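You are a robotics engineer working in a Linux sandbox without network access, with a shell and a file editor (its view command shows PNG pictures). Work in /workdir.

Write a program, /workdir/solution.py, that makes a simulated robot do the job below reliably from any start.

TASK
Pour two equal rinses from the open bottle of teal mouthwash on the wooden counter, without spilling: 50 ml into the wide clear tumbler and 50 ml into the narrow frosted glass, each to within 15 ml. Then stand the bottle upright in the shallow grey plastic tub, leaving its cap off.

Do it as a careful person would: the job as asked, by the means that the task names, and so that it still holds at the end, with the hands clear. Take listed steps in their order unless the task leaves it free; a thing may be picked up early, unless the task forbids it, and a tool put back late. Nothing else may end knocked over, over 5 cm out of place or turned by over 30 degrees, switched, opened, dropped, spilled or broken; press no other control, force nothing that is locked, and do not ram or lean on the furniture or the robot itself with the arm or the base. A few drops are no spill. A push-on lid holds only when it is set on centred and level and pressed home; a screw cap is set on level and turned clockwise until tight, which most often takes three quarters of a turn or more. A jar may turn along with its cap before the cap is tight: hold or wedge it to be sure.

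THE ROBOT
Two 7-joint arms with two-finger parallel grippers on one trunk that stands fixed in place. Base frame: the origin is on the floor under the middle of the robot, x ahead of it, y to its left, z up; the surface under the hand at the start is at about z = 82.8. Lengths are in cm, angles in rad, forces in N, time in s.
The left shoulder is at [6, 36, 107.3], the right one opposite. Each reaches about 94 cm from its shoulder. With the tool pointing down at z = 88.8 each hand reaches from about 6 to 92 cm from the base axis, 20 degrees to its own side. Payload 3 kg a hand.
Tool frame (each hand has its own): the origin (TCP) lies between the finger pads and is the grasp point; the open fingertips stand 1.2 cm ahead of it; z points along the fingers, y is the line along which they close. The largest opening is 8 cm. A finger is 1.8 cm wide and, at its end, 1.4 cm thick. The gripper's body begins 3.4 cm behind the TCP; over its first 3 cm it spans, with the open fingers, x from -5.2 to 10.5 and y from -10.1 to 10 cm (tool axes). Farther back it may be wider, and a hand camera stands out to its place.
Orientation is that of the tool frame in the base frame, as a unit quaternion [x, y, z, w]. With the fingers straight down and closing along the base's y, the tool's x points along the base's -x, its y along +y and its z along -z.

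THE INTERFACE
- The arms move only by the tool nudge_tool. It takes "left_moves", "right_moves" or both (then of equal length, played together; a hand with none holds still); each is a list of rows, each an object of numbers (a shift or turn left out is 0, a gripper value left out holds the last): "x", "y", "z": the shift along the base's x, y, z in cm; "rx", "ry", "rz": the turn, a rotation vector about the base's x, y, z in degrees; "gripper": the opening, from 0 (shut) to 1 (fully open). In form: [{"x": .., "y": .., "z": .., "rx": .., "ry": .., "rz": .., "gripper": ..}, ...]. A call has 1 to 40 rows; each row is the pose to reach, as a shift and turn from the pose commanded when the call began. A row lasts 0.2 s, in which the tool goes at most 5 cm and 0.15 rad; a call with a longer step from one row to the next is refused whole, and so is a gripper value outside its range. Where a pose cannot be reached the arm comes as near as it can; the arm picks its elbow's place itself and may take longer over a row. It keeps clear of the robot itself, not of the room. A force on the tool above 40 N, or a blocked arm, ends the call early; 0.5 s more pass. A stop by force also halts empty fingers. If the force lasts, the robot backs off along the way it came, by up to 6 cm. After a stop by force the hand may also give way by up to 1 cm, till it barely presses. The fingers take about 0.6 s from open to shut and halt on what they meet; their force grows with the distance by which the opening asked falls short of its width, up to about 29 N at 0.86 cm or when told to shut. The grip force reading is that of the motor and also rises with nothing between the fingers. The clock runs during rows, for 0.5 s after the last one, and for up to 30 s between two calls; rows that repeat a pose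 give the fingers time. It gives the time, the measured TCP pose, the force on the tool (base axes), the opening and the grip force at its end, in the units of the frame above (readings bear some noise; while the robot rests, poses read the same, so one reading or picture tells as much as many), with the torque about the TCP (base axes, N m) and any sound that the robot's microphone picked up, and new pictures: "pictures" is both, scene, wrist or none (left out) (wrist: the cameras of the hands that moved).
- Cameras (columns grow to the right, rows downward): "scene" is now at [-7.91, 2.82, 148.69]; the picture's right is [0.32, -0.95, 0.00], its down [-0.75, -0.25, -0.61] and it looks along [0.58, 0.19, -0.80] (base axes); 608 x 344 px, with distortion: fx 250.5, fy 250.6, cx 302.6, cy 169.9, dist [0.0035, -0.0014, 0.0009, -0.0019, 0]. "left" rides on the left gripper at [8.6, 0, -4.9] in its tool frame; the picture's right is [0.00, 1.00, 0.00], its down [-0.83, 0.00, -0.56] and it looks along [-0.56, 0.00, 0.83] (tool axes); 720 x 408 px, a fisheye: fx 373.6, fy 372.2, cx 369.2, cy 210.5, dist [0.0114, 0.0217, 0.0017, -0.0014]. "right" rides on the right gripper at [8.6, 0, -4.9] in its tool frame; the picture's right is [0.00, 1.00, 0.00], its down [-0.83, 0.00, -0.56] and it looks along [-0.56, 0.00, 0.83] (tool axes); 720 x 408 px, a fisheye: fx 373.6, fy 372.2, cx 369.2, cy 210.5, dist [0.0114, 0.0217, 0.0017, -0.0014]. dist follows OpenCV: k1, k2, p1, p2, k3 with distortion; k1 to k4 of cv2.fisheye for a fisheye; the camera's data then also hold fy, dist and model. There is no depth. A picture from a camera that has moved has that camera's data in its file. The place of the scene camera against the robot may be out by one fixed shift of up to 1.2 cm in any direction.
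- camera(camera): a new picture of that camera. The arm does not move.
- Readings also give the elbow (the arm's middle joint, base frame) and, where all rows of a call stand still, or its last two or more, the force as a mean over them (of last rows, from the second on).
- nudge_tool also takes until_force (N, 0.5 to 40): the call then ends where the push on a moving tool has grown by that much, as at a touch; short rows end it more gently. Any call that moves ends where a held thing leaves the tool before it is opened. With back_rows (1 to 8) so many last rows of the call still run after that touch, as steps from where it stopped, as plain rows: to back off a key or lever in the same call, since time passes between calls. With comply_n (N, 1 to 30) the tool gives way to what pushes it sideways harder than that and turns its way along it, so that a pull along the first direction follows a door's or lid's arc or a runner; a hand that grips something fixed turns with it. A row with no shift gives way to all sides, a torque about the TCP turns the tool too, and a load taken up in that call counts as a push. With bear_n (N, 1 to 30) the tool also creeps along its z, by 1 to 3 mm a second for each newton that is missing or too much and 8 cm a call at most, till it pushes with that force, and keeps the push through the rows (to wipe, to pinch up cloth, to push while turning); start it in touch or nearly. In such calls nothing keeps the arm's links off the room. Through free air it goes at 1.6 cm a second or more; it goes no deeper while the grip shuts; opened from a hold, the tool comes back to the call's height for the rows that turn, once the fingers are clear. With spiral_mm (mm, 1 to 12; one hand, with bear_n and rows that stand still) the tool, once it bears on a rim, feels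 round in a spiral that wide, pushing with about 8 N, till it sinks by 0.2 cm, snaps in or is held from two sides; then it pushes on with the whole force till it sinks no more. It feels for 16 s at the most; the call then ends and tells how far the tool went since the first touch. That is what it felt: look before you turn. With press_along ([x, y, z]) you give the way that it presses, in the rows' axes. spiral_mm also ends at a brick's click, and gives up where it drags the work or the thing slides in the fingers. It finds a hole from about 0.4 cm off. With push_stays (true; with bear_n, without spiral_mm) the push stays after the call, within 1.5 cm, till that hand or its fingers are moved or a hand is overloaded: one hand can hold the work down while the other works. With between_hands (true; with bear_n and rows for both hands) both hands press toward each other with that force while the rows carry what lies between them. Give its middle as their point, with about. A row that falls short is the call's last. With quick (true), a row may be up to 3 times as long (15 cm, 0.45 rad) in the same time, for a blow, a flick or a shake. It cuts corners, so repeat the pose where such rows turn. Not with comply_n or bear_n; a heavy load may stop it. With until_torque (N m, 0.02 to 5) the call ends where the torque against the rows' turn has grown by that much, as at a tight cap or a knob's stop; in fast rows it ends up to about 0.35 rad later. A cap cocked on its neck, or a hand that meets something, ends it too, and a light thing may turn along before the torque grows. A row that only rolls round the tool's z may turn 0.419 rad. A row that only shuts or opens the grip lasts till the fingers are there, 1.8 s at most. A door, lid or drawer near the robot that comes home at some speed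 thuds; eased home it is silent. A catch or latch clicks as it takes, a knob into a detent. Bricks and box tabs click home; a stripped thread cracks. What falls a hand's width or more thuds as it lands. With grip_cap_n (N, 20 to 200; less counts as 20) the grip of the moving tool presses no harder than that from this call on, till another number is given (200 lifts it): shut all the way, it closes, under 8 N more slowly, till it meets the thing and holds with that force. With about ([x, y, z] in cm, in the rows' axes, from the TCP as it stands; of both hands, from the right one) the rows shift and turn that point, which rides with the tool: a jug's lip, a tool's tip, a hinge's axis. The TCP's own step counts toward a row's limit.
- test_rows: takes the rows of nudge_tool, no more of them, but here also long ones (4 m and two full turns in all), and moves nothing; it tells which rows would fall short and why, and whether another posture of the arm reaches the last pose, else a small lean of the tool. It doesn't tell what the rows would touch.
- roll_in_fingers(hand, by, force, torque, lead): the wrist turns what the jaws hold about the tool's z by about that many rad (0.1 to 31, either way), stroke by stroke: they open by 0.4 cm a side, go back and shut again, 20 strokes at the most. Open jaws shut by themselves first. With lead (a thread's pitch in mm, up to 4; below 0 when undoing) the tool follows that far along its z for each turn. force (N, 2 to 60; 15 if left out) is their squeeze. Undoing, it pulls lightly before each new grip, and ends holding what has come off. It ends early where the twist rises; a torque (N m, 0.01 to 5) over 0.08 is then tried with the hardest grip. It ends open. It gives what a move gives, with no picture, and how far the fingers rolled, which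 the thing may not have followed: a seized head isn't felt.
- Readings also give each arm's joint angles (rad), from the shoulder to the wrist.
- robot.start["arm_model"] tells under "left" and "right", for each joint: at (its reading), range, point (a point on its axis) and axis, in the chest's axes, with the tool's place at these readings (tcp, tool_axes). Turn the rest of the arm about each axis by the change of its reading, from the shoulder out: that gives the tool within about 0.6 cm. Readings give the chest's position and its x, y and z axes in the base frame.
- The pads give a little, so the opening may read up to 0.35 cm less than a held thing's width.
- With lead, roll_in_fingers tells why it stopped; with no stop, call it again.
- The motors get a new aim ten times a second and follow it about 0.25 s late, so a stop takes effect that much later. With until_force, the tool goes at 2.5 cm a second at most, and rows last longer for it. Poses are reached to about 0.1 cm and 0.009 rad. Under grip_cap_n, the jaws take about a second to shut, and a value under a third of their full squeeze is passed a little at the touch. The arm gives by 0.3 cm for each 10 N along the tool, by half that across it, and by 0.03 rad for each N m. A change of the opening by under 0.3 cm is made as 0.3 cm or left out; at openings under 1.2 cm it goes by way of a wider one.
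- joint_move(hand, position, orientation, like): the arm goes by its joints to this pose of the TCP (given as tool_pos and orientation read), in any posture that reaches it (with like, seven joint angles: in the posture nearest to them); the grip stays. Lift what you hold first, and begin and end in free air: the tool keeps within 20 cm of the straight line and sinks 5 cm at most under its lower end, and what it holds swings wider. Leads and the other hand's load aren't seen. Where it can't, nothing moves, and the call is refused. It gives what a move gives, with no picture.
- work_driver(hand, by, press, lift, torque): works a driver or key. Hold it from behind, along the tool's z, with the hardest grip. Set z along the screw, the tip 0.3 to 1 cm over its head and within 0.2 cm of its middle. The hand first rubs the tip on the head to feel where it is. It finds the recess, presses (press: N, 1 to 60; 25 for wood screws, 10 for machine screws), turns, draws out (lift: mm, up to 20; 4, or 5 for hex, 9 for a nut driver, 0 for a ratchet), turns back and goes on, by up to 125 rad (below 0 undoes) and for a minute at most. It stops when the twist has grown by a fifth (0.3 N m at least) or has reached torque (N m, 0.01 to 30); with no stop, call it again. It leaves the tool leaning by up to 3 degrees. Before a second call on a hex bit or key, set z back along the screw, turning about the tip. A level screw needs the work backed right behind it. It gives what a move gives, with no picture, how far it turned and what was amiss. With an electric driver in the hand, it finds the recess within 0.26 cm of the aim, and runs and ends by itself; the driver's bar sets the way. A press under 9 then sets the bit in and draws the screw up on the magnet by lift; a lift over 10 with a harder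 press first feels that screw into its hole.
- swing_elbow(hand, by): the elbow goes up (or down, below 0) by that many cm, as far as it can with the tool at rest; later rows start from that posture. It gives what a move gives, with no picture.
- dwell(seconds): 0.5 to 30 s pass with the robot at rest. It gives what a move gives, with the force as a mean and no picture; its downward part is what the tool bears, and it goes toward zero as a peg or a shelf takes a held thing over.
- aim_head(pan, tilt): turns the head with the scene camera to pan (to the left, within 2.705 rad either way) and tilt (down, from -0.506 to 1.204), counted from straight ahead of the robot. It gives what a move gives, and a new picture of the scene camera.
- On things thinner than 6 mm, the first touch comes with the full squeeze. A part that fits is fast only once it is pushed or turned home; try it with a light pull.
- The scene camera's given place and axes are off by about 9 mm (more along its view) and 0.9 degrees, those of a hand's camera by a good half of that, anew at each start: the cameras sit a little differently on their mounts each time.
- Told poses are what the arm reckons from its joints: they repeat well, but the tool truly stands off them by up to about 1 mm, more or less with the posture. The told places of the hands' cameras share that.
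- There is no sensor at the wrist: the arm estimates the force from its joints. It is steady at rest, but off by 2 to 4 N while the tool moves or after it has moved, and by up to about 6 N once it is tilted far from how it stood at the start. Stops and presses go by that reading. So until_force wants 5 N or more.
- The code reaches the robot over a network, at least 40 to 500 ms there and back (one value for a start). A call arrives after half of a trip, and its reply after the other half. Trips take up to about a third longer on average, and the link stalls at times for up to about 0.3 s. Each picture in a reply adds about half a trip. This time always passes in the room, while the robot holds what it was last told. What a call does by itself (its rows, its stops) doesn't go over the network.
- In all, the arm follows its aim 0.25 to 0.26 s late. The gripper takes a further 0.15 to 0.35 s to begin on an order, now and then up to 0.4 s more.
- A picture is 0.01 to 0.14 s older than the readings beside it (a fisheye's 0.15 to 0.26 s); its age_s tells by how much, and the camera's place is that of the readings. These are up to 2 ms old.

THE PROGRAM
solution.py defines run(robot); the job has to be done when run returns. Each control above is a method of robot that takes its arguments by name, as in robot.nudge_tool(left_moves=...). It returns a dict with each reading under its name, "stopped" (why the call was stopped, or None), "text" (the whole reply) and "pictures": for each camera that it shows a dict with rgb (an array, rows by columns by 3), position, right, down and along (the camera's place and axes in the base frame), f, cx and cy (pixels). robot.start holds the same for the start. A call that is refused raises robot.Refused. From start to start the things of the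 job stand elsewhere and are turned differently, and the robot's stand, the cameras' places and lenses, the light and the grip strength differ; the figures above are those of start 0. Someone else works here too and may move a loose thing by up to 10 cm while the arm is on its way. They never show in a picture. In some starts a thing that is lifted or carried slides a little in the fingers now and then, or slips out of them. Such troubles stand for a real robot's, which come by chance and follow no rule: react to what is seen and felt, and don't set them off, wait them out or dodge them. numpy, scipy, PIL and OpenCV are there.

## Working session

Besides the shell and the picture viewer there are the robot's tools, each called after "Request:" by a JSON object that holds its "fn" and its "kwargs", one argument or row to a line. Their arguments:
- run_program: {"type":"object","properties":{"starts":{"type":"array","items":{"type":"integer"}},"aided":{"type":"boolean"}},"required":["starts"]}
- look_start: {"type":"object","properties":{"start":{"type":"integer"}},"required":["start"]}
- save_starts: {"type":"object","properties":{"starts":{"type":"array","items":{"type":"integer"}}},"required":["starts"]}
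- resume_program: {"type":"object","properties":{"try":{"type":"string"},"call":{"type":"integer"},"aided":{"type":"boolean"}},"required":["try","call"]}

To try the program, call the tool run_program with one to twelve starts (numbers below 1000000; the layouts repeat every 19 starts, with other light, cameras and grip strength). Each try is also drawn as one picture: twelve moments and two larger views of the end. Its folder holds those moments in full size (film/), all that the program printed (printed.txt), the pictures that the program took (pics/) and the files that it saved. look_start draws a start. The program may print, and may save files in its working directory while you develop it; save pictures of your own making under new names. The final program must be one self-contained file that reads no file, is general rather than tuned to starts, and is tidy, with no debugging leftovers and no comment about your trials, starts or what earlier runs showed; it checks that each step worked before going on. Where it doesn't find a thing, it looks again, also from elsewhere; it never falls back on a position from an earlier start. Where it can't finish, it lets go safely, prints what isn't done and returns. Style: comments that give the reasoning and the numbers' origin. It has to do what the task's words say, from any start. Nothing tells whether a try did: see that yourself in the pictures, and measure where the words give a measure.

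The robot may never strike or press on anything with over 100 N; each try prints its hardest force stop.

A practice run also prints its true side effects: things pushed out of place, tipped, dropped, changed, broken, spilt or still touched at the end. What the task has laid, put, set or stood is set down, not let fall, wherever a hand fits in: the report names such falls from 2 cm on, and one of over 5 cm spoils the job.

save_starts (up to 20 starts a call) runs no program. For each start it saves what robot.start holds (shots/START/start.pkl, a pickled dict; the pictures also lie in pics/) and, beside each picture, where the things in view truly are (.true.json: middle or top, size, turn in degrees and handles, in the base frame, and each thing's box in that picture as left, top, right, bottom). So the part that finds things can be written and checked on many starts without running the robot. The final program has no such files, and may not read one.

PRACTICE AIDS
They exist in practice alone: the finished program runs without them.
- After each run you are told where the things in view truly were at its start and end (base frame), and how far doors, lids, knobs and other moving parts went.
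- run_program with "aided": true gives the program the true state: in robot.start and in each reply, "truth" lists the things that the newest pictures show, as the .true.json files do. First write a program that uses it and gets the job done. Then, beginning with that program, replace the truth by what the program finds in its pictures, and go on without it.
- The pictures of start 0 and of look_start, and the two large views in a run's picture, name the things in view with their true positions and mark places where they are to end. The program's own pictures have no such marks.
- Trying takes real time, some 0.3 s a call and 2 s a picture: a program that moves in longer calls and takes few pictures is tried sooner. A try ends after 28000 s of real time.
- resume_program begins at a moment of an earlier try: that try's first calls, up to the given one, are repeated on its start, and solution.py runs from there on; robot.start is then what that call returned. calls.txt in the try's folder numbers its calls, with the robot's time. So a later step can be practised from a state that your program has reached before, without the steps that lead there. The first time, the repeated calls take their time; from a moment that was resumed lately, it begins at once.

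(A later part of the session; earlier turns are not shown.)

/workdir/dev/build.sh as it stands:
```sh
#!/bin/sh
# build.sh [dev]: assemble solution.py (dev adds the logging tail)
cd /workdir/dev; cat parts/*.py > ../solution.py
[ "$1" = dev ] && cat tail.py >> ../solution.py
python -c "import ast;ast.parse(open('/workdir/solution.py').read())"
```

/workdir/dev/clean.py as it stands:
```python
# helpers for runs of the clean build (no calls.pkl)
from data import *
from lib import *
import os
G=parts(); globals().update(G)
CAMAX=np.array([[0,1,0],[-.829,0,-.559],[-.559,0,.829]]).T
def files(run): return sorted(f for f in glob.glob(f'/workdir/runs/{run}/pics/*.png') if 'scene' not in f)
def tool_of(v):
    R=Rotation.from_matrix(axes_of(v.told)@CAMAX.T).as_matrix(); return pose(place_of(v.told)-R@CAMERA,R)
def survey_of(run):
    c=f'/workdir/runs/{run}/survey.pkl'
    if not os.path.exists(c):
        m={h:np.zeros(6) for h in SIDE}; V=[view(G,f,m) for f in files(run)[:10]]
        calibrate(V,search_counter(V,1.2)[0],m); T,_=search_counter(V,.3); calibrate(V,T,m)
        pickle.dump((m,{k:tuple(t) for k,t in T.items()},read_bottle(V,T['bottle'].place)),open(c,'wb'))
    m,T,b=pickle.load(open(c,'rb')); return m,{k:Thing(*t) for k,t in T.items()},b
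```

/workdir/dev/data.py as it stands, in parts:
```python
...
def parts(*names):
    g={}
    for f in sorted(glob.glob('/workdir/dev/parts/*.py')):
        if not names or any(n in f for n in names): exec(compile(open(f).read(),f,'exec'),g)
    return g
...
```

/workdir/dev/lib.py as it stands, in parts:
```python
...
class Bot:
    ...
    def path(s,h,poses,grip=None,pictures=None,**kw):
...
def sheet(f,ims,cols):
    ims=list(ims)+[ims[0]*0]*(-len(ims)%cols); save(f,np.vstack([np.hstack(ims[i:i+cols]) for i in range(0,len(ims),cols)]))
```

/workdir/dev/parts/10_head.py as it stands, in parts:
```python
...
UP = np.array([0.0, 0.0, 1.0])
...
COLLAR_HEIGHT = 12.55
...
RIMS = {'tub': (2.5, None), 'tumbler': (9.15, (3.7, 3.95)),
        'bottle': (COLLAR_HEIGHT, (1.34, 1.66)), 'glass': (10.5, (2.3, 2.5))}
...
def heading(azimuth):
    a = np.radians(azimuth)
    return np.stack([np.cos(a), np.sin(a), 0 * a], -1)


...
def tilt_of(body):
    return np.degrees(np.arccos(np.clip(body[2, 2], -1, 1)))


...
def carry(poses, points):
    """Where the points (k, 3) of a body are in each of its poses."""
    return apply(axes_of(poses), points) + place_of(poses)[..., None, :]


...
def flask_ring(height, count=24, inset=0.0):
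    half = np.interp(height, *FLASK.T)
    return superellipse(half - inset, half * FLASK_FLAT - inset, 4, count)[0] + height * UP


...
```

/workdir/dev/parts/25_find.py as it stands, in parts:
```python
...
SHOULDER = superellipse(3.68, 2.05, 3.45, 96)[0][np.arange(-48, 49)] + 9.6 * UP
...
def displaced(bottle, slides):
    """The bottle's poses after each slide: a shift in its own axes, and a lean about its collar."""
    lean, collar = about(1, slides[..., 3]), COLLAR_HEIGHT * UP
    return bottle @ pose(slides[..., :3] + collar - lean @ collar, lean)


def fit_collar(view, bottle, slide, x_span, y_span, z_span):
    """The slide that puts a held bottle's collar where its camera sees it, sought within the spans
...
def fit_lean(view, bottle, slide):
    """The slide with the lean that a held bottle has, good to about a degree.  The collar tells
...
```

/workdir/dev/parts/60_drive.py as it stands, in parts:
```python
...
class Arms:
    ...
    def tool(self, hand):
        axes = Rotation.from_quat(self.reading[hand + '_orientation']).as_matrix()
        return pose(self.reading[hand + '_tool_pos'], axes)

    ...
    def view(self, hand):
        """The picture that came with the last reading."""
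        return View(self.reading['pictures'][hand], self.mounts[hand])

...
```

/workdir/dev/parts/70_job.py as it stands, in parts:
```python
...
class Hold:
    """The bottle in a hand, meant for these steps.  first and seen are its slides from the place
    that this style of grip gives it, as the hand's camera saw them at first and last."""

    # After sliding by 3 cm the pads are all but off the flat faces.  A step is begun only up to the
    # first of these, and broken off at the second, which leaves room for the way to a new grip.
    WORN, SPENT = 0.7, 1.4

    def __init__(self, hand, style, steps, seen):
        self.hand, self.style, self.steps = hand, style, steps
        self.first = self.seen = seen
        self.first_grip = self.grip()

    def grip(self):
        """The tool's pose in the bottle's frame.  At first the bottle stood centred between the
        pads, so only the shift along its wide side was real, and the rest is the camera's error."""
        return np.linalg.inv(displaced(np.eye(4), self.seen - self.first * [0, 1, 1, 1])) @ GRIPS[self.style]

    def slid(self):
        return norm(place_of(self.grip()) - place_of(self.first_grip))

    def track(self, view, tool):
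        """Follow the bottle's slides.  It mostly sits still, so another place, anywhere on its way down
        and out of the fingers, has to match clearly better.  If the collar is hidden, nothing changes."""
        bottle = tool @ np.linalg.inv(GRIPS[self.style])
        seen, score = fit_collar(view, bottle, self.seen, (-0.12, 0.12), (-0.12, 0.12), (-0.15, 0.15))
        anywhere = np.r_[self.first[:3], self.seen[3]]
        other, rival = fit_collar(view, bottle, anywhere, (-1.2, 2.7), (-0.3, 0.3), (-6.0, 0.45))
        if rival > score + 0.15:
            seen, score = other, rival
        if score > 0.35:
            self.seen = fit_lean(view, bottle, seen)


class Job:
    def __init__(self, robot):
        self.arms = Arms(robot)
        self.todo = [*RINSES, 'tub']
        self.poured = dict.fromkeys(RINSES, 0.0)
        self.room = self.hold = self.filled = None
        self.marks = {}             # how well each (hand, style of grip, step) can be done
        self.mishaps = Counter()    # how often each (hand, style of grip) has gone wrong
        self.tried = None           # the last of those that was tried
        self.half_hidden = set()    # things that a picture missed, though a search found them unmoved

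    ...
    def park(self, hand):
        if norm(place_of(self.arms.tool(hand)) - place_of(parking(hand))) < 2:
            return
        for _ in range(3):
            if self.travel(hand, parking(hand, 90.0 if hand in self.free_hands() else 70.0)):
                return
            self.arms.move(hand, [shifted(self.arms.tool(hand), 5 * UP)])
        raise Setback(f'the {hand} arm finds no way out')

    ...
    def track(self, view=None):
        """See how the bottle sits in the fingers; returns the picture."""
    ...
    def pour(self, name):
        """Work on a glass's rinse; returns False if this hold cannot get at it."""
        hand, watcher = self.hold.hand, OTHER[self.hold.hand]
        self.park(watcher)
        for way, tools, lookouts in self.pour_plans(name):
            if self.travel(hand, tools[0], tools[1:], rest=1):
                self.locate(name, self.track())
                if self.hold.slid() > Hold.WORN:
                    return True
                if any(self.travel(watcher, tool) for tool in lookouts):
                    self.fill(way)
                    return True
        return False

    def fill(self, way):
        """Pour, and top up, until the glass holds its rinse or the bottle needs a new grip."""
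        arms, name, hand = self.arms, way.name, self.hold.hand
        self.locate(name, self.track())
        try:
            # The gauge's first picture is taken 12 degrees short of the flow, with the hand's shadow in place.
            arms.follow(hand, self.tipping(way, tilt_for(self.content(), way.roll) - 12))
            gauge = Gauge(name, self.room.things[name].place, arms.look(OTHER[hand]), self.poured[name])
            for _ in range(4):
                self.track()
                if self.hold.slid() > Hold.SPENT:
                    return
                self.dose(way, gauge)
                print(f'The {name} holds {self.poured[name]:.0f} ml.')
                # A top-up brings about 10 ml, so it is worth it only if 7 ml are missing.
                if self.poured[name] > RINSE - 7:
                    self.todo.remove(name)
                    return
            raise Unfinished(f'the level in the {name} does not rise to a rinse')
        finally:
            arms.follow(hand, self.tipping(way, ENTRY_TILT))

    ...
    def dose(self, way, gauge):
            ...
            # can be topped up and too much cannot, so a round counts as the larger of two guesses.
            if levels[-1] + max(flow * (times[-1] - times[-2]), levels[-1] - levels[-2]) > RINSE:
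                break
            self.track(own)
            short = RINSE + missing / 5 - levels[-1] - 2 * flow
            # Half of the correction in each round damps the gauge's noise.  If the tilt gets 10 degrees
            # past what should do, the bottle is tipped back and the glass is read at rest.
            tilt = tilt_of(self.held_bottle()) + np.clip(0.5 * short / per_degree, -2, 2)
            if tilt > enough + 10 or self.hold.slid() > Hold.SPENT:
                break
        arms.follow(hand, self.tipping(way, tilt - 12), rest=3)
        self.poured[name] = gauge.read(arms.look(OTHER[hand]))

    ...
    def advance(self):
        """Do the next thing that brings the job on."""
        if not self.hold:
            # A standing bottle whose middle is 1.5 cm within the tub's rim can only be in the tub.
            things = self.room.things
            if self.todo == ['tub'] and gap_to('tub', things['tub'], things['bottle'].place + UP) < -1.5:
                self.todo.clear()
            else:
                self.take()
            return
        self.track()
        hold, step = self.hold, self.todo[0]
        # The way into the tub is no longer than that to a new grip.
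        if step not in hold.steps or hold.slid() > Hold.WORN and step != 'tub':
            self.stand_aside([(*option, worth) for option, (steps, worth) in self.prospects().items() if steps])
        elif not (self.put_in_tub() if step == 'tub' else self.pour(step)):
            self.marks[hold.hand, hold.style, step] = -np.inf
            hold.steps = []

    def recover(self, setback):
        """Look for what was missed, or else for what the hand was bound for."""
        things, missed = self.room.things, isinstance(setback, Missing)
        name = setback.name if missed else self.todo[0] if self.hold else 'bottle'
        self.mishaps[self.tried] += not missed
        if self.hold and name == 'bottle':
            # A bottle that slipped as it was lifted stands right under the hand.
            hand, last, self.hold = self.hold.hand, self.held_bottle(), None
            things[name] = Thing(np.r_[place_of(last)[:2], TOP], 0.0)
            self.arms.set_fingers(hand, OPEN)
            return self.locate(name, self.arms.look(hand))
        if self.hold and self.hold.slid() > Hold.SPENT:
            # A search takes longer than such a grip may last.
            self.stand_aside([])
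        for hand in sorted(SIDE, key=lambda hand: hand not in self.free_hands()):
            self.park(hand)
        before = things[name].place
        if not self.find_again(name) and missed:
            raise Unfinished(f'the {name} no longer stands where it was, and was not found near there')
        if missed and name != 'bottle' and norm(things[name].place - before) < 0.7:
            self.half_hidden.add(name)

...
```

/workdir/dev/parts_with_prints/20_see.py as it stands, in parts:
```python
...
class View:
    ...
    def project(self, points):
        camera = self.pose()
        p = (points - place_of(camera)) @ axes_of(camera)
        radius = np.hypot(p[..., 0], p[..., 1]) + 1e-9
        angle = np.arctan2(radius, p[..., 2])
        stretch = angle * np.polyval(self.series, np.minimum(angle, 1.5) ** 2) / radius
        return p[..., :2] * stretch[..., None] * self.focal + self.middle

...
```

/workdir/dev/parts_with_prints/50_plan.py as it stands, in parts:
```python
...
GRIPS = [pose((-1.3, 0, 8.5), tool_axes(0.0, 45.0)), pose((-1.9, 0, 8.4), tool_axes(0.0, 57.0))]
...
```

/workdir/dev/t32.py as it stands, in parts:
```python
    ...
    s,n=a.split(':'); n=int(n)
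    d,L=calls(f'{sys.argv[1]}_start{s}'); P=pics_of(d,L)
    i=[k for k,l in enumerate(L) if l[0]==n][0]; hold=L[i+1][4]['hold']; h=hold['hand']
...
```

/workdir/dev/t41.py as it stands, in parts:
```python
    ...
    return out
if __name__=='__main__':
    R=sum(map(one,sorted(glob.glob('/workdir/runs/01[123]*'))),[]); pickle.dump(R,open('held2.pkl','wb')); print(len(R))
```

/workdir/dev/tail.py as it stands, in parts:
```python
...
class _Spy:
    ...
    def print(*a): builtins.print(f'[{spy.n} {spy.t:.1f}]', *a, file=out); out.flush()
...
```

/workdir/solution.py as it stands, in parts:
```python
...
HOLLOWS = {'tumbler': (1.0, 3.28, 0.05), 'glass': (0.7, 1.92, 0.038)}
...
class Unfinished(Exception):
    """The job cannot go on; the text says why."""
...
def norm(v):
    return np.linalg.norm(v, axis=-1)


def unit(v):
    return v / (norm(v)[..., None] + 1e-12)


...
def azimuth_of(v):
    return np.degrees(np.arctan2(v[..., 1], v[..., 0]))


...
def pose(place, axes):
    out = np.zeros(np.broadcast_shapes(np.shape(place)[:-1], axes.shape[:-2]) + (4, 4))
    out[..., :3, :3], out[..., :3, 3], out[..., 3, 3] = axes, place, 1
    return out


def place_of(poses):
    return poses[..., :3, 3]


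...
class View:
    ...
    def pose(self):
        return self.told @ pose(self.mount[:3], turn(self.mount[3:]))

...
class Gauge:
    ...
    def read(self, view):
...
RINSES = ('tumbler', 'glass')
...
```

View /tmp/m2.png

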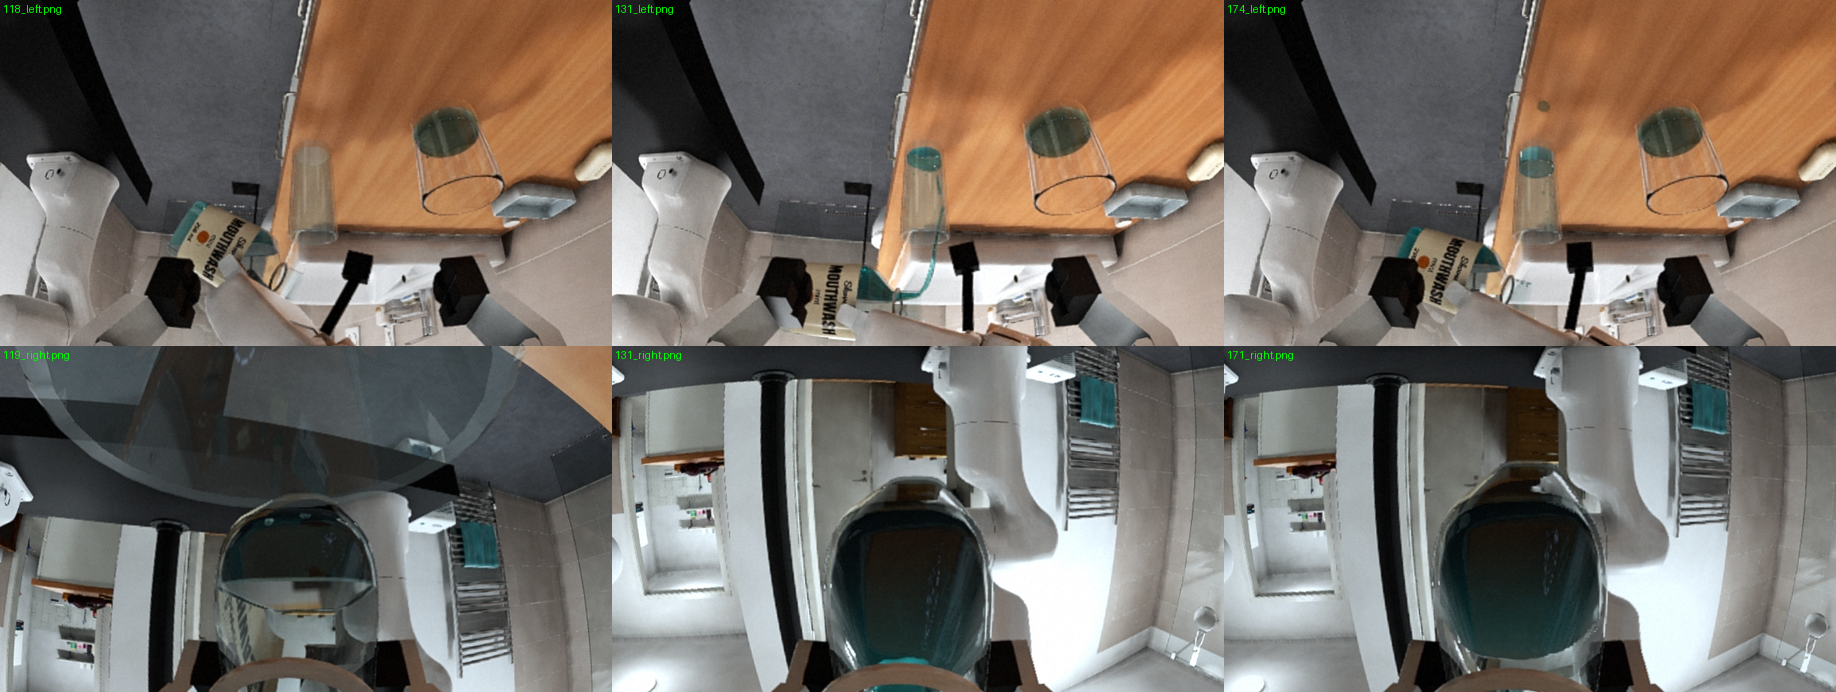

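```bash
cd /workdir/dev; python - <<'E'
import pickle,numpy as np
O=pickle.load(open('/tmp/O56.pkl','rb'))
from collections import defaultdict
D=defaultdict(list); k=0
for o in O:
    k+=o[2]; D[o[0],k].append(o[7])
print(len(D),'holds')
for key,v in D.items():
    v=np.array(v)
    if v[:,0].min()<-0.25 or v[:,3].min()<-7: i=v[:,0].argmin(); print(key,len(v),'min x',v[i].round(2),'min lean',v[:,3].min(), 'largest step', np.diff(v[:,0]).min().round(2), np.diff(v[:,3]).min())
E
sed -i 's/(-1.2, 2.7), (-0.3, 0.3), (-6.0, 0.45))/(-2.0, 2.7), (-0.3, 0.3), (-6.0, 0.45))/' parts/70_job.py
cat > t62.py <<'E'
from clean import *
run='017_start3803'; m,T,b=survey_of(run); H=None; ims=[]
for f in files(run):
    n=int(f.split('/')[-1][:3])
    if 'right' not in f or n<64 or 64<n<101 or n>187 or 141<n<171: continue
    v=view(G,f,m); tool=tool_of(v); B0=tool@np.linalg.inv(GRIPS[0])
    if H is None: s,sc=fit_collar(v,B0,np.zeros(4),(-.9,.9),(-.3,.3),(-.4,.7)); H=Hold('right',0,[],fit_lean(v,B0,s))
    else: H.track(v,tool)
    B=tool@np.linalg.inv(H.grip()); w,sc=fit_collar(v,B0,np.r_[H.first[:3],H.seen[3]],(-2,2.7),(-.3,.3),(-6,.45))
    print(n,(H.seen-H.first).round(2),'tilt',round(tilt_of(B),1),'wide',(w-H.first).round(2),round(sc,2),'slid',H.slid().round(2))
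    if n in (101,106,116,119,125,131,171,180):
        im=cv2.imread(f)[...,::-1].copy(); D=displaced(B0,H.seen)
        for pts in [heading(np.arange(0,360,9))*r+COLLAR_HEIGHT*UP for r in RIMS['bottle'][1]]+[SHOULDER[::2]]:
            for p in v.project(carry(D,pts)): cv2.circle(im,tuple(p.round().astype(int).tolist()),1,(0,255,0),-1)
        ims.append(cv2.resize(im[120:,220:520],None,fx=1.4,fy=1.4))
sheet('/tmp/m.png',ims,4)
E
python t62.py
```

```text
73 holds
('011_start2', 13) 49 min x [-0.62  0.13 -0.07 -9.25] min lean -9.5 largest step -0.39 -4.25
('011_start5', 15) 52 min x [-0.04 -0.07  0.03 -4.  ] min lean -15.0 largest step -0.17 -4.0
('011_start6', 18) 32 min x [ -0.59  -0.04  -0.78 -12.  ] min lean -12.5 largest step -0.26 -7.25
('011_start7', 19) 42 min x [-0.6  -0.04 -0.02 -8.  ] min lean -8.5 largest step -0.33 -4.75
('012_start21', 27) 30 min x [-0.57  0.01 -0.16 -9.  ] min lean -9.0 largest step -0.25 -3.75
('012_start31', 29) 7 min x [-0.34  0.   -1.05 -7.75] min lean -8.0 largest step -0.33 -7.5
('012_start31', 30) 29 min x [-0.34 -0.16 -0.68 -5.75] min lean -5.75 largest step -0.16 -3.5
('012_start31', 31) 23 min x [-0.35 -0.13 -0.82 -4.5 ] min lean -4.75 largest step -0.35 -4.25
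('012_start41', 46) 28 min x [-0.29  0.03 -0.42 -3.75] min lean -4.75 largest step -0.17 -1.5
('013_start0', 50) 41 min x [-0.27 -0.06 -0.63 -5.  ] min lean -5.5 largest step -0.14 -3.75
('013_start10', 51) 19 min x [-0.42  0.05 -0.38 -7.  ] min lean -7.0 largest step -0.2 -3.75
('013_start36', 60) 38 min x [-0.08 -0.23 -0.1  -8.  ] min lean -8.0 largest step -0.2 -4.0
('013_start60', 62) 36 min x [ -0.75  -0.09  -0.19 -11.75] min lean -13.25 largest step -0.36 -7.0
('013_start64', 65) 46 min x [-0.41 -0.09  0.05 -4.5 ] min lean -5.0 largest step -0.26 -5.25
('013_start8', 73) 39 min x [-0.29 -0.04 -0.28 -4.25] min lean -4.5 largest step -0.13 -2.25
64 [0. 0. 0. 0.] tilt 0.2 wide [-0. -0.  0.  0.] 0.97 slid 0.0
101 [-0.17  0.03  0.09 -1.75] tilt 84.7 wide [-0.19  0.01 -0.01 -1.75] 0.62 slid 0.07
106 [-0.54  0.03  0.02 -7.75] tilt 24.8 wide [-0.52  0.03 -0.07 -7.75] 1.12 slid 0.13
112 [ -0.77   0.02  -0.03 -11.  ] tilt 27.0 wide [ -0.76   0.02  -0.1  -11.  ] 0.97 slid 0.22
116 [ -0.76   0.02  -0.12 -11.25] tilt 26.8 wide [ -0.76   0.02  -0.12 -11.25] 0.96 slid 0.32
119 [ -0.76   0.02  -0.12 -11.25] tilt 71.5 wide [ -0.05  -0.13   0.41 -11.25] 0.3 slid 0.32
120 [ -0.76   0.02  -0.12 -11.25] tilt 80.5 wide [ -0.08  -0.12   0.37 -11.25] 0.33 slid 0.32
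121 [ -0.76   0.02  -0.12 -11.25] tilt 82.1 wide [ -0.04  -0.17   0.33 -11.25] 0.29 slid 0.32
122 [ -0.76   0.02  -0.12 -11.25] tilt 84.3 wide [ -0.1    0.28   0.16 -11.25] 0.29 slid 0.32
123 [ -0.76   0.02  -0.12 -11.25] tilt 86.4 wide [ -0.14   0.31   0.06 -11.25] 0.3 slid 0.32
125 [ -0.76   0.02  -0.12 -11.25] tilt 88.4 wide [ -0.93   0.27  -0.44 -11.25] 0.35 slid 0.32
126 [ -0.76   0.02  -0.12 -11.25] tilt 90.2 wide [ -0.71   0.12   0.2  -11.25] 0.29 slid 0.32
127 [ -0.76   0.02  -0.12 -11.25] tilt 92.4 wide [ -0.08  -0.13   0.36 -11.25] 0.26 slid 0.32
128 [ -0.76   0.02  -0.12 -11.25] tilt 94.5 wide [ -0.07  -0.17   0.35 -11.25] 0.3 slid 0.32
129 [ -0.76   0.02  -0.12 -11.25] tilt 96.3 wide [ -0.06  -0.16   0.36 -11.25] 0.26 slid 0.32
130 [ -0.76   0.02  -0.12 -11.25] tilt 98.2 wide [ -1.06  -0.02   0.41 -11.25] 0.31 slid 0.32
131 [ -0.76   0.02  -0.12 -11.25] tilt 100.2 wide [ -0.09   0.26   0.2  -11.25] 0.31 slid 0.32
135 [ -0.76   0.02  -0.12 -11.25] tilt 90.2 wide [ -0.26   0.33   0.11 -11.25] 0.31 slid 0.32
136 [ -0.76   0.02  -0.12 -11.25] tilt 83.4 wide [ -0.08  -0.15   0.39 -11.25] 0.28 slid 0.32
137 [ -0.76   0.02  -0.12 -11.25] tilt 84.9 wide [ -0.2    0.24   0.3  -11.25] 0.29 slid 0.32
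138 [ -0.76   0.02  -0.12 -11.25] tilt 87.0 wide [ -0.15   0.31   0.02 -11.25] 0.3 slid 0.32
139 [ -0.76   0.02  -0.12 -11.25] tilt 89.2 wide [ -0.2    0.14  -0.44 -11.25] 0.31 slid 0.32
140 [ -0.75   0.16   0.07 -11.25] tilt 91.0 wide [ -0.74   0.15   0.09 -11.25] 0.36 slid 0.21
141 [ -0.75   0.16   0.07 -11.25] tilt 93.0 wide [ -0.09   0.26   0.17 -11.25] 0.29 slid 0.21
171 [ -0.75   0.16   0.07 -11.25] tilt 99.4 wide [ -0.19   0.12  -0.44 -11.25] 0.25 slid 0.21
180 [ -0.75   0.16   0.07 -11.25] tilt 0.0 wide [ -0.08  -0.16   0.33 -11.25] 0.27 slid 0.21
182 [ -0.75   0.16   0.07 -11.25] tilt 0.3 wide [ -0.1   -0.16   0.39 -11.25] 0.26 slid 0.21
185 [ -0.75   0.16   0.07 -11.25] tilt 0.3 wide [ -0.07  -0.15   0.36 -11.25] 0.27 slid 0.21
187 [ -0.75   0.16   0.07 -11.25] tilt 0.4 wide [ -0.08  -0.16   0.36 -11.25] 0.27 slid 0.21
```

View /tmp/m.png

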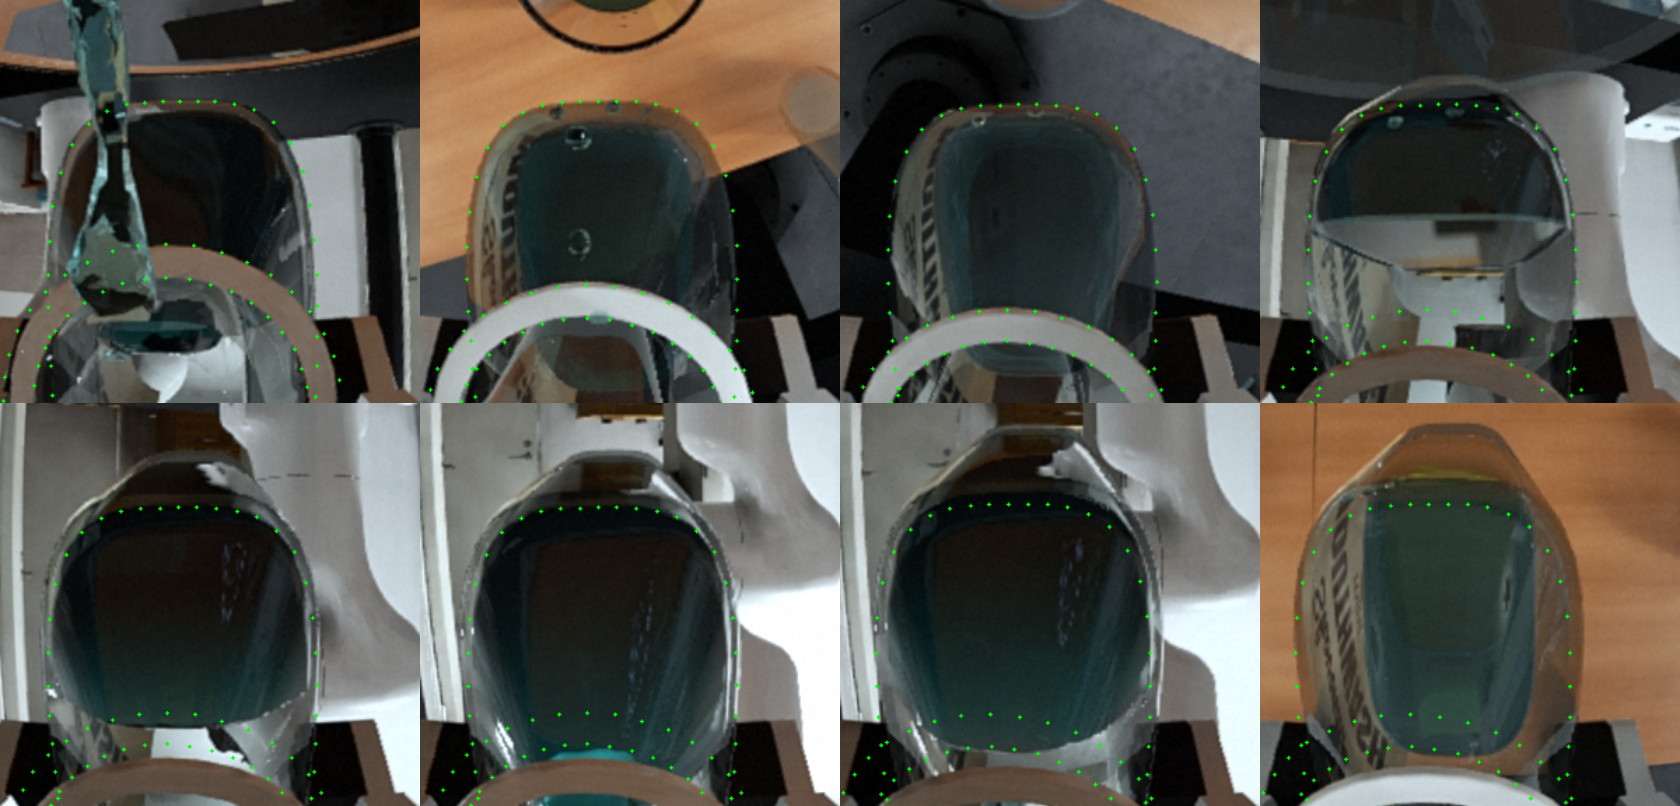

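```bash
cd /workdir/dev; cat > t63.py <<'E'
from clean import *
run='017_start3803'; m,T,b=survey_of(run); ims=[]
first=np.array([0.08,-0.06,0.1,0])
for n,x,lean in ((119,-1.15,-17),(120,-1.15,-17),(125,-1.5,-22),(135,-1.5,-22),(171,-1.6,-24),(180,-1.6,-24)):
    f=f'/workdir/runs/{run}/pics/{n:03d}_right.png'; v=view(G,f,m); tool=tool_of(v); B0=tool@np.linalg.inv(GRIPS[0])
    for L in (-11,lean):
        s,sc=fit_collar(v,B0,first+[x,0,0,L],(-.3,.3),(-.12,.12),(-.45,.3)); print(n,L,(s-first).round(2),round(sc,2),(fit_lean(v,B0,s)-first).round(2))
    im=cv2.imread(f)[...,::-1].copy(); D=displaced(B0,s)
    for pts in [heading(np.arange(0,360,9))*r+COLLAR_HEIGHT*UP for r in RIMS['bottle'][1]]+[SHOULDER[::2],flask_ring(0.2,48)]:
        for p in v.project(carry(D,pts)): cv2.circle(im,tuple(p.round().astype(int).tolist()),1,(0,255,0),-1)
    ims.append(cv2.resize(im[120:,220:520],None,fx=1.8,fy=1.8))
sheet('/tmp/m.png',ims,3)
E
python t63.py
```

```text
119 -11 [-1.02e+00  1.00e-02  3.00e-01 -1.10e+01] 0.33 [-1.02e+00  1.00e-02  3.00e-01 -1.10e+01]
119 -17 [-9.3e-01 -1.0e-02  3.5e-01 -1.7e+01] 0.32 [-9.300e-01 -1.000e-02  3.500e-01 -1.375e+01]
120 -11 [ -1.27   0.06  -0.43 -11.  ] 0.22 [ -1.27   0.06  -0.43 -12.75]
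120 -17 [ -1.19   0.04  -0.37 -17.  ] 0.22 [ -1.19   0.04  -0.37 -17.25]
125 -11 [-1.19e+00 -5.00e-02  1.00e-02 -1.10e+01] 0.24 [-1.19e+00 -5.00e-02  1.00e-02 -1.90e+01]
125 -22 [ -1.18   0.    -0.43 -22.  ] 0.17 [ -1.18   0.    -0.43 -25.75]
135 -11 [ -1.1   -0.03   0.33 -11.  ] 0.26 [ -1.1   -0.03   0.33 -15.5 ]
135 -22 [-1.18e+00 -2.00e-02 -3.70e-01 -2.20e+01] 0.17 [-1.18e+00 -2.00e-02 -3.70e-01 -2.15e+01]
171 -11 [ -1.2    0.02   0.23 -11.  ] 0.13 [ -1.2    0.02   0.23 -15.25]
171 -24 [-1.6e+00  0.0e+00  2.0e-02 -2.4e+01] 0.0 [-1.60e+00  0.00e+00  2.00e-02 -2.25e+01]
180 -11 [ -1.42   0.13  -0.45 -11.  ] 0.19 [-1.42  0.13 -0.45 -8.75]
180 -24 [-1.6e+00  0.0e+00  2.0e-02 -2.4e+01] 0.0 [-1.6e+00  0.0e+00  2.0e-02 -2.4e+01]
```

View /tmp/m.png

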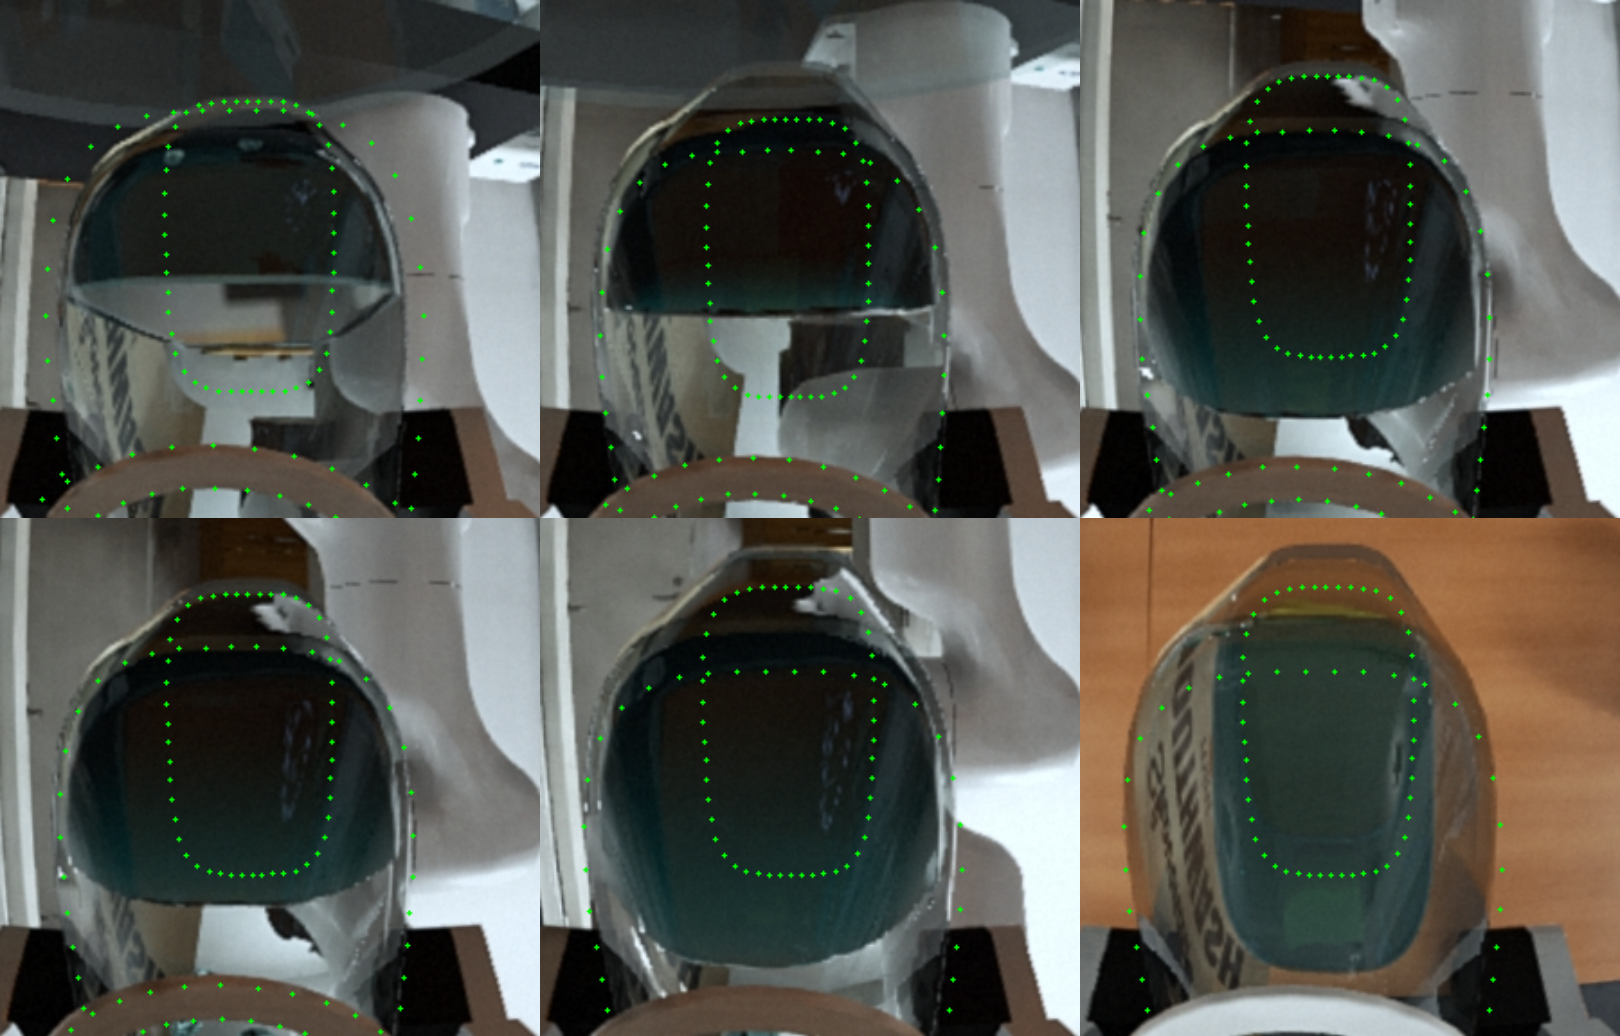

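```bash
cd /workdir/dev; sed -i 's/(-2.0, 2.7), (-0.3, 0.3), (-6.0, 0.45))/(-1.2, 2.7), (-0.3, 0.3), (-6.0, 0.45))/' parts/70_job.py
cat > t64.py <<'E'
# score of the chosen collar fit and the margin (px) of its inner front edge to the picture's lower edge
from data import *
G=parts(); globals().update(G)
from multiprocessing import Pool
R=pickle.load(open('held2.pkl','rb')); O=pickle.load(open('/tmp/O56.pkl','rb')); S={(o[0],o[1]):o[7] for o in O}
def one(run):
    out=[]
    for r in R:
        if r['run']!=run: continue
        v=view(G,r['f'],r['mounts']); B0=r['tool']@np.linalg.inv(GRIPS[r['style']])
        if r['first']:
            seen,sc=fit_collar(v,B0,np.zeros(4),(-.9,.9),(-.3,.3),(-.4,.7)); first=fit_lean(v,B0,seen)
        s=first+S[run,r['n']]; s2,sc=fit_collar(v,B0,s,(-.12,.12),(-.12,.12),(-.15,.15))
        row=v.project(carry(displaced(B0,s),np.array([[1.34,0,COLLAR_HEIGHT]])))[0,1]
        out.append((run,r['n'],r['first'],r['style'],sc,408-row,r['tilt'],s-first))
    return out
with Pool(2) as p: X=sum(p.map(one,sorted({r['run'] for r in R}),1),[])
pickle.dump(X,open('/tmp/X64.pkl','wb'))
for st in (0,1): print('style',st,'first margin',np.percentile([x[5] for x in X if x[2] and x[3]==st],[0,10,50,90,100]).round())
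print('scores',np.percentile([x[4] for x in X],[0,.5,1,5,50]).round(2))
for lo,hi in ((0,40),(40,55),(55,70),(70,100),(100,300)):
    s=[x[4] for x in X if lo<=x[5]<hi]; print(lo,hi,len(s),np.percentile(s,[0,5,50]).round(2) if s else '')
for x in X:
    if x[4]<0.47: print(x[0],x[1],x[3],round(x[4],2),round(x[5]),x[6],x[7].round(2))
E
python t64.py
```

```text
style 0 first margin [ 95. 112. 129. 145. 155.]
style 1 first margin [ 92.  94. 127. 154. 156.]
scores [0.43 0.46 0.49 0.54 0.78]
0 40 0 
40 55 14 [0.47 0.53 0.6 ]
55 70 22 [0.62 0.69 0.8 ]
70 100 129 [0.43 0.51 0.76]
100 300 1391 [0.43 0.54 0.78]
012_start23 43 0 0.46 86 83 [ 0.08  0.06  0.15 -2.5 ]
012_start41 122 0 0.46 115 76 [-0.18  0.01  0.08 -1.75]
013_start60 118 0 0.47 44 89 [ -0.74  -0.09  -0.06 -10.75]
013_start61 55 0 0.46 138 65 [-0.03  0.25  0.06 -0.25]
013_start61 60 0 0.44 138 82 [-0.01  0.18  0.09  0.  ]
013_start61 62 0 0.45 140 86 [0.01 0.16 0.04 0.  ]
013_start64 82 0 0.45 111 89 [ 0.05 -0.    0.14  3.5 ]
013_start64 83 0 0.43 112 91 [ 0.04 -0.05  0.19  3.5 ]
013_start64 105 0 0.43 85 91 [-0.26 -0.06  0.19 -3.5 ]
013_start64 106 0 0.45 86 92 [-0.28 -0.07  0.15 -3.5 ]
```

```bash
cd /workdir/dev; python - <<'E'
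def sub(f, a, b, n=1):
    s = open(f).read(); assert s.count(a) == n, (f, a, s.count(a)); open(f, 'w').write(s.replace(a, b))
J='parts/70_job.py'
s=open(J).read(); a=s.index('    # After sliding by 3 cm the pads'); b=s.index('    def __init__(self, hand, style, steps, seen)')
open(J,'w').write(s[:a]+s[b:])
sub(J, """        self.first_grip = self.grip()
""", """        self.first_grip = self.grip()
        self.out_of_sight = False
""")
sub(J, """    def track(self, view, tool):
        \"\"\"Follow the bottle's slides.  It mostly sits still, so another place, anywhere on its way down
        and out of the fingers, has to match clearly better.  If the collar is hidden, nothing changes.\"\"\"
""", """    def spent(self):
        \"\"\"Whether a pour has to be broken off.  After sliding by 3 cm the pads are all but off
        the flat faces; half of that is kept for the way to a new grip.\"\"\"
        return self.slid() > 1.4 or self.out_of_sight

    def worn(self):
        \"\"\"Whether the grip is half spent, and so unfit to begin a pour.\"\"\"
        return self.slid() > 0.7 or self.out_of_sight

    def track(self, view, tool):
        \"\"\"Follow the bottle's slides.  It mostly sits still, so another place, anywhere on its way down
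        and out of the fingers, has to match clearly better.\"\"\"
""")
sub(J, """        if score > 0.35:
            self.seen = fit_lean(view, bottle, seen)
""", """        if score > 0.39:
            self.seen = fit_lean(view, bottle, seen)
        elif self.seen[3] < self.first[3] - 3:
            # The weight of a tipped bottle swings its neck back; from about 14 degrees on, that takes
            # the collar out of the picture.  Without such a lean it is only hidden for the moment.
            self.out_of_sight = True
""")
sub(J, "                if self.hold.slid() > Hold.WORN:\n", "                if self.hold.worn():\n")
sub(J, "                if self.hold.slid() > Hold.SPENT:\n", "                if self.hold.spent():\n")
sub(J, "or self.hold.slid() > Hold.SPENT:", "or self.hold.spent():")
sub(J, "if self.hold and self.hold.slid() > Hold.SPENT:", "if self.hold and self.hold.spent():")
sub(J, """        # The way into the tub is no longer than that to a new grip.
        if step not in hold.steps or hold.slid() > Hold.WORN and step != 'tub':
""", """        # The way into the tub is no longer than that to a new grip, but it needs the bottle's exact pose.
        if step not in hold.steps or (hold.out_of_sight if step == 'tub' else hold.worn()):
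""")
sub(J, "            for _ in range(4):\n                self.track()\n", "            for _ in range(3):\n                self.track()\n")
sub(J, """            raise Unfinished(f'the level in the {name} does not rise to a rinse')
""", """            # The glass's place or the bottle's tilt must be wrong: a search and a new grip set both right.
            self.hold.steps = []
            self.mishaps[name] += 1
            raise (Setback if self.mishaps[name] < 3 else Unfinished)(f'the {name} does not fill up to a rinse')
""")
sub(J, "# how often each (hand, style of grip) has gone wrong", "# how often each (hand, style of grip) and each rinse has gone wrong")
sub(J, "# the last of those that was tried", "# the last (hand, style of grip) that was tried")
E
grep -n "WORN\|SPENT" parts/*.py; sed -n 18,68p parts/70_job.py; ./build.sh dev; python lint.py | tail -1; awk 'length>120' ../solution.py | head -3 | cut -c1-60
cat > t65.py <<'E'
# volumes from the watcher's still pictures of a clean run, as close-ups with arcs: t65.py RUN starts...
from clean import *
def depth(name,v):
    f,r,g=HOLLOWS[name]; d=np.arange(0,8,.01); return np.interp(v,np.pi*(r+g*d/2)**2*d,d)
def stills(run,m,T):
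    """last single picture of the watcher after a series of paired pictures"""
    F=files(run); ns=[int(os.path.basename(f)[:3]) for f in F]; paired=[ns.count(n)==2 and n>0 for n in ns]; out={}
    for i in range(1,len(F)):
        if paired[i-1] and not paired[i]:
            v=view(G,F[i],m); own=[view(G,f,m) for f in F[i-2:i] if f[-9:]!=F[i][-9:]][0]
            lip=carry(tool_of(own)@np.linalg.inv(GRIPS[0]),14.6*UP[None])[0]
            out[min(RINSES,key=lambda k:norm((T[k].place-lip)[:2]))]=v
    return out
def shot(v,name,p,label,ppc=36):
    cam=place_of(v.pose()); away=unit((p-cam)*[1,1,0]); side=np.cross(away,UP); w=4.3; top=6 if name=='tumbler' else 7.5
    U,W=np.meshgrid(np.arange(-w,w,1/ppc),np.arange(top,top-(9 if name=='tumbler' else 9),-1/ppc))
    im=cv2.remap(v.rgb.astype(np.uint8),*np.moveaxis(v.project(p+U[...,None]*side+W[...,None]*UP).astype(np.float32),-1,0),cv2.INTER_CUBIC)
    im=(255*(im/255.)**.7).astype(np.uint8); f,r,g=HOLLOWS[name]
    for ml,c,az in((0,(255,0,0),180),(35,(255,255,0),0),(50,(255,0,255),0),(65,(255,255,0),0)):
        dd=depth(name,ml); Q=p+heading(azimuth_of(away)+az+np.r_[-60:-15:5,20:61:5])*(r+g*dd)+(f+dd)*UP; k=((p-cam)@away)/((Q-cam)@away); X=cam+(Q-cam)*k[:,None]-p
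        for a,b in zip(X@side,X[:,2]):
            if 0<=int((top-b)*ppc)<len(im): im[int((top-b)*ppc),int((a+w)*ppc)-1:int((a+w)*ppc)+2]=c
    cv2.putText(im,label,(2,14),0,.5,(0,0,255)); return im
if __name__=='__main__':
    ims=[]
    for s in sys.argv[2:]:
        run=f'{sys.argv[1]}_start{s}'; m,T,b=survey_of(run); V=stills(run,m,T); P={l.split()[1]:l.split()[3] for l in open(f'/workdir/runs/{run}/printed.txt') if ' holds ' in l}
        ims.append(np.vstack([shot(V[k],k,T[k].place,f'{s} {P.get(k)}') if k in V else np.zeros((324,310,3),np.uint8) for k in RINSES]))
    sheet('/tmp/m.png',ims,6)
E
python t65.py 017 1912 1913 1914 1915 1916 1917 1918 3800 3801 3802 3803 3804
```

```text
class Hold:
    """The bottle in a hand, meant for these steps.  first and seen are its slides from the place
    that this style of grip gives it, as the hand's camera saw them at first and last."""

    def __init__(self, hand, style, steps, seen):
        self.hand, self.style, self.steps = hand, style, steps
        self.first = self.seen = seen
        self.first_grip = self.grip()
        self.out_of_sight = False

    def grip(self):
        """The tool's pose in the bottle's frame.  At first the bottle stood centred between the
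        pads, so only the shift along its wide side was real, and the rest is the camera's error."""
        return np.linalg.inv(displaced(np.eye(4), self.seen - self.first * [0, 1, 1, 1])) @ GRIPS[self.style]

    def slid(self):
        return norm(place_of(self.grip()) - place_of(self.first_grip))

    def spent(self):
        """Whether a pour has to be broken off.  After sliding by 3 cm the pads are all but off
        the flat faces; half of that is kept for the way to a new grip."""
        return self.slid() > 1.4 or self.out_of_sight

    def worn(self):
        """Whether the grip is half spent, and so unfit to begin a pour."""
        return self.slid() > 0.7 or self.out_of_sight

    def track(self, view, tool):
        """Follow the bottle's slides.  It mostly sits still, so another place, anywhere on its way down
        and out of the fingers, has to match clearly better."""
        bottle = tool @ np.linalg.inv(GRIPS[self.style])
        seen, score = fit_collar(view, bottle, self.seen, (-0.12, 0.12), (-0.12, 0.12), (-0.15, 0.15))
        anywhere = np.r_[self.first[:3], self.seen[3]]
        other, rival = fit_collar(view, bottle, anywhere, (-1.2, 2.7), (-0.3, 0.3), (-6.0, 0.45))
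        if rival > score + 0.15:
            seen, score = other, rival
        if score > 0.39:
            self.seen = fit_lean(view, bottle, seen)
        elif self.seen[3] < self.first[3] - 3:
            # The weight of a tipped bottle swings its neck back; from about 14 degrees on, that takes
            # the collar out of the picture.  Without such a lean it is only hidden for the moment.
            self.out_of_sight = True


class Job:
    def __init__(self, robot):
        self.arms = Arms(robot)
        self.todo = [*RINSES, 'tub']
        self.poured = dict.fromkeys(RINSES, 0.0)
        self.room = self.hold = self.filled = None
1492 lines
            st = dict(todo=list(j.todo), things=j.room and {
                      hold=j.hold and dict(j.hold.__dict__, 
            if k == 'test_rows' and 'every row' not in r['te
```

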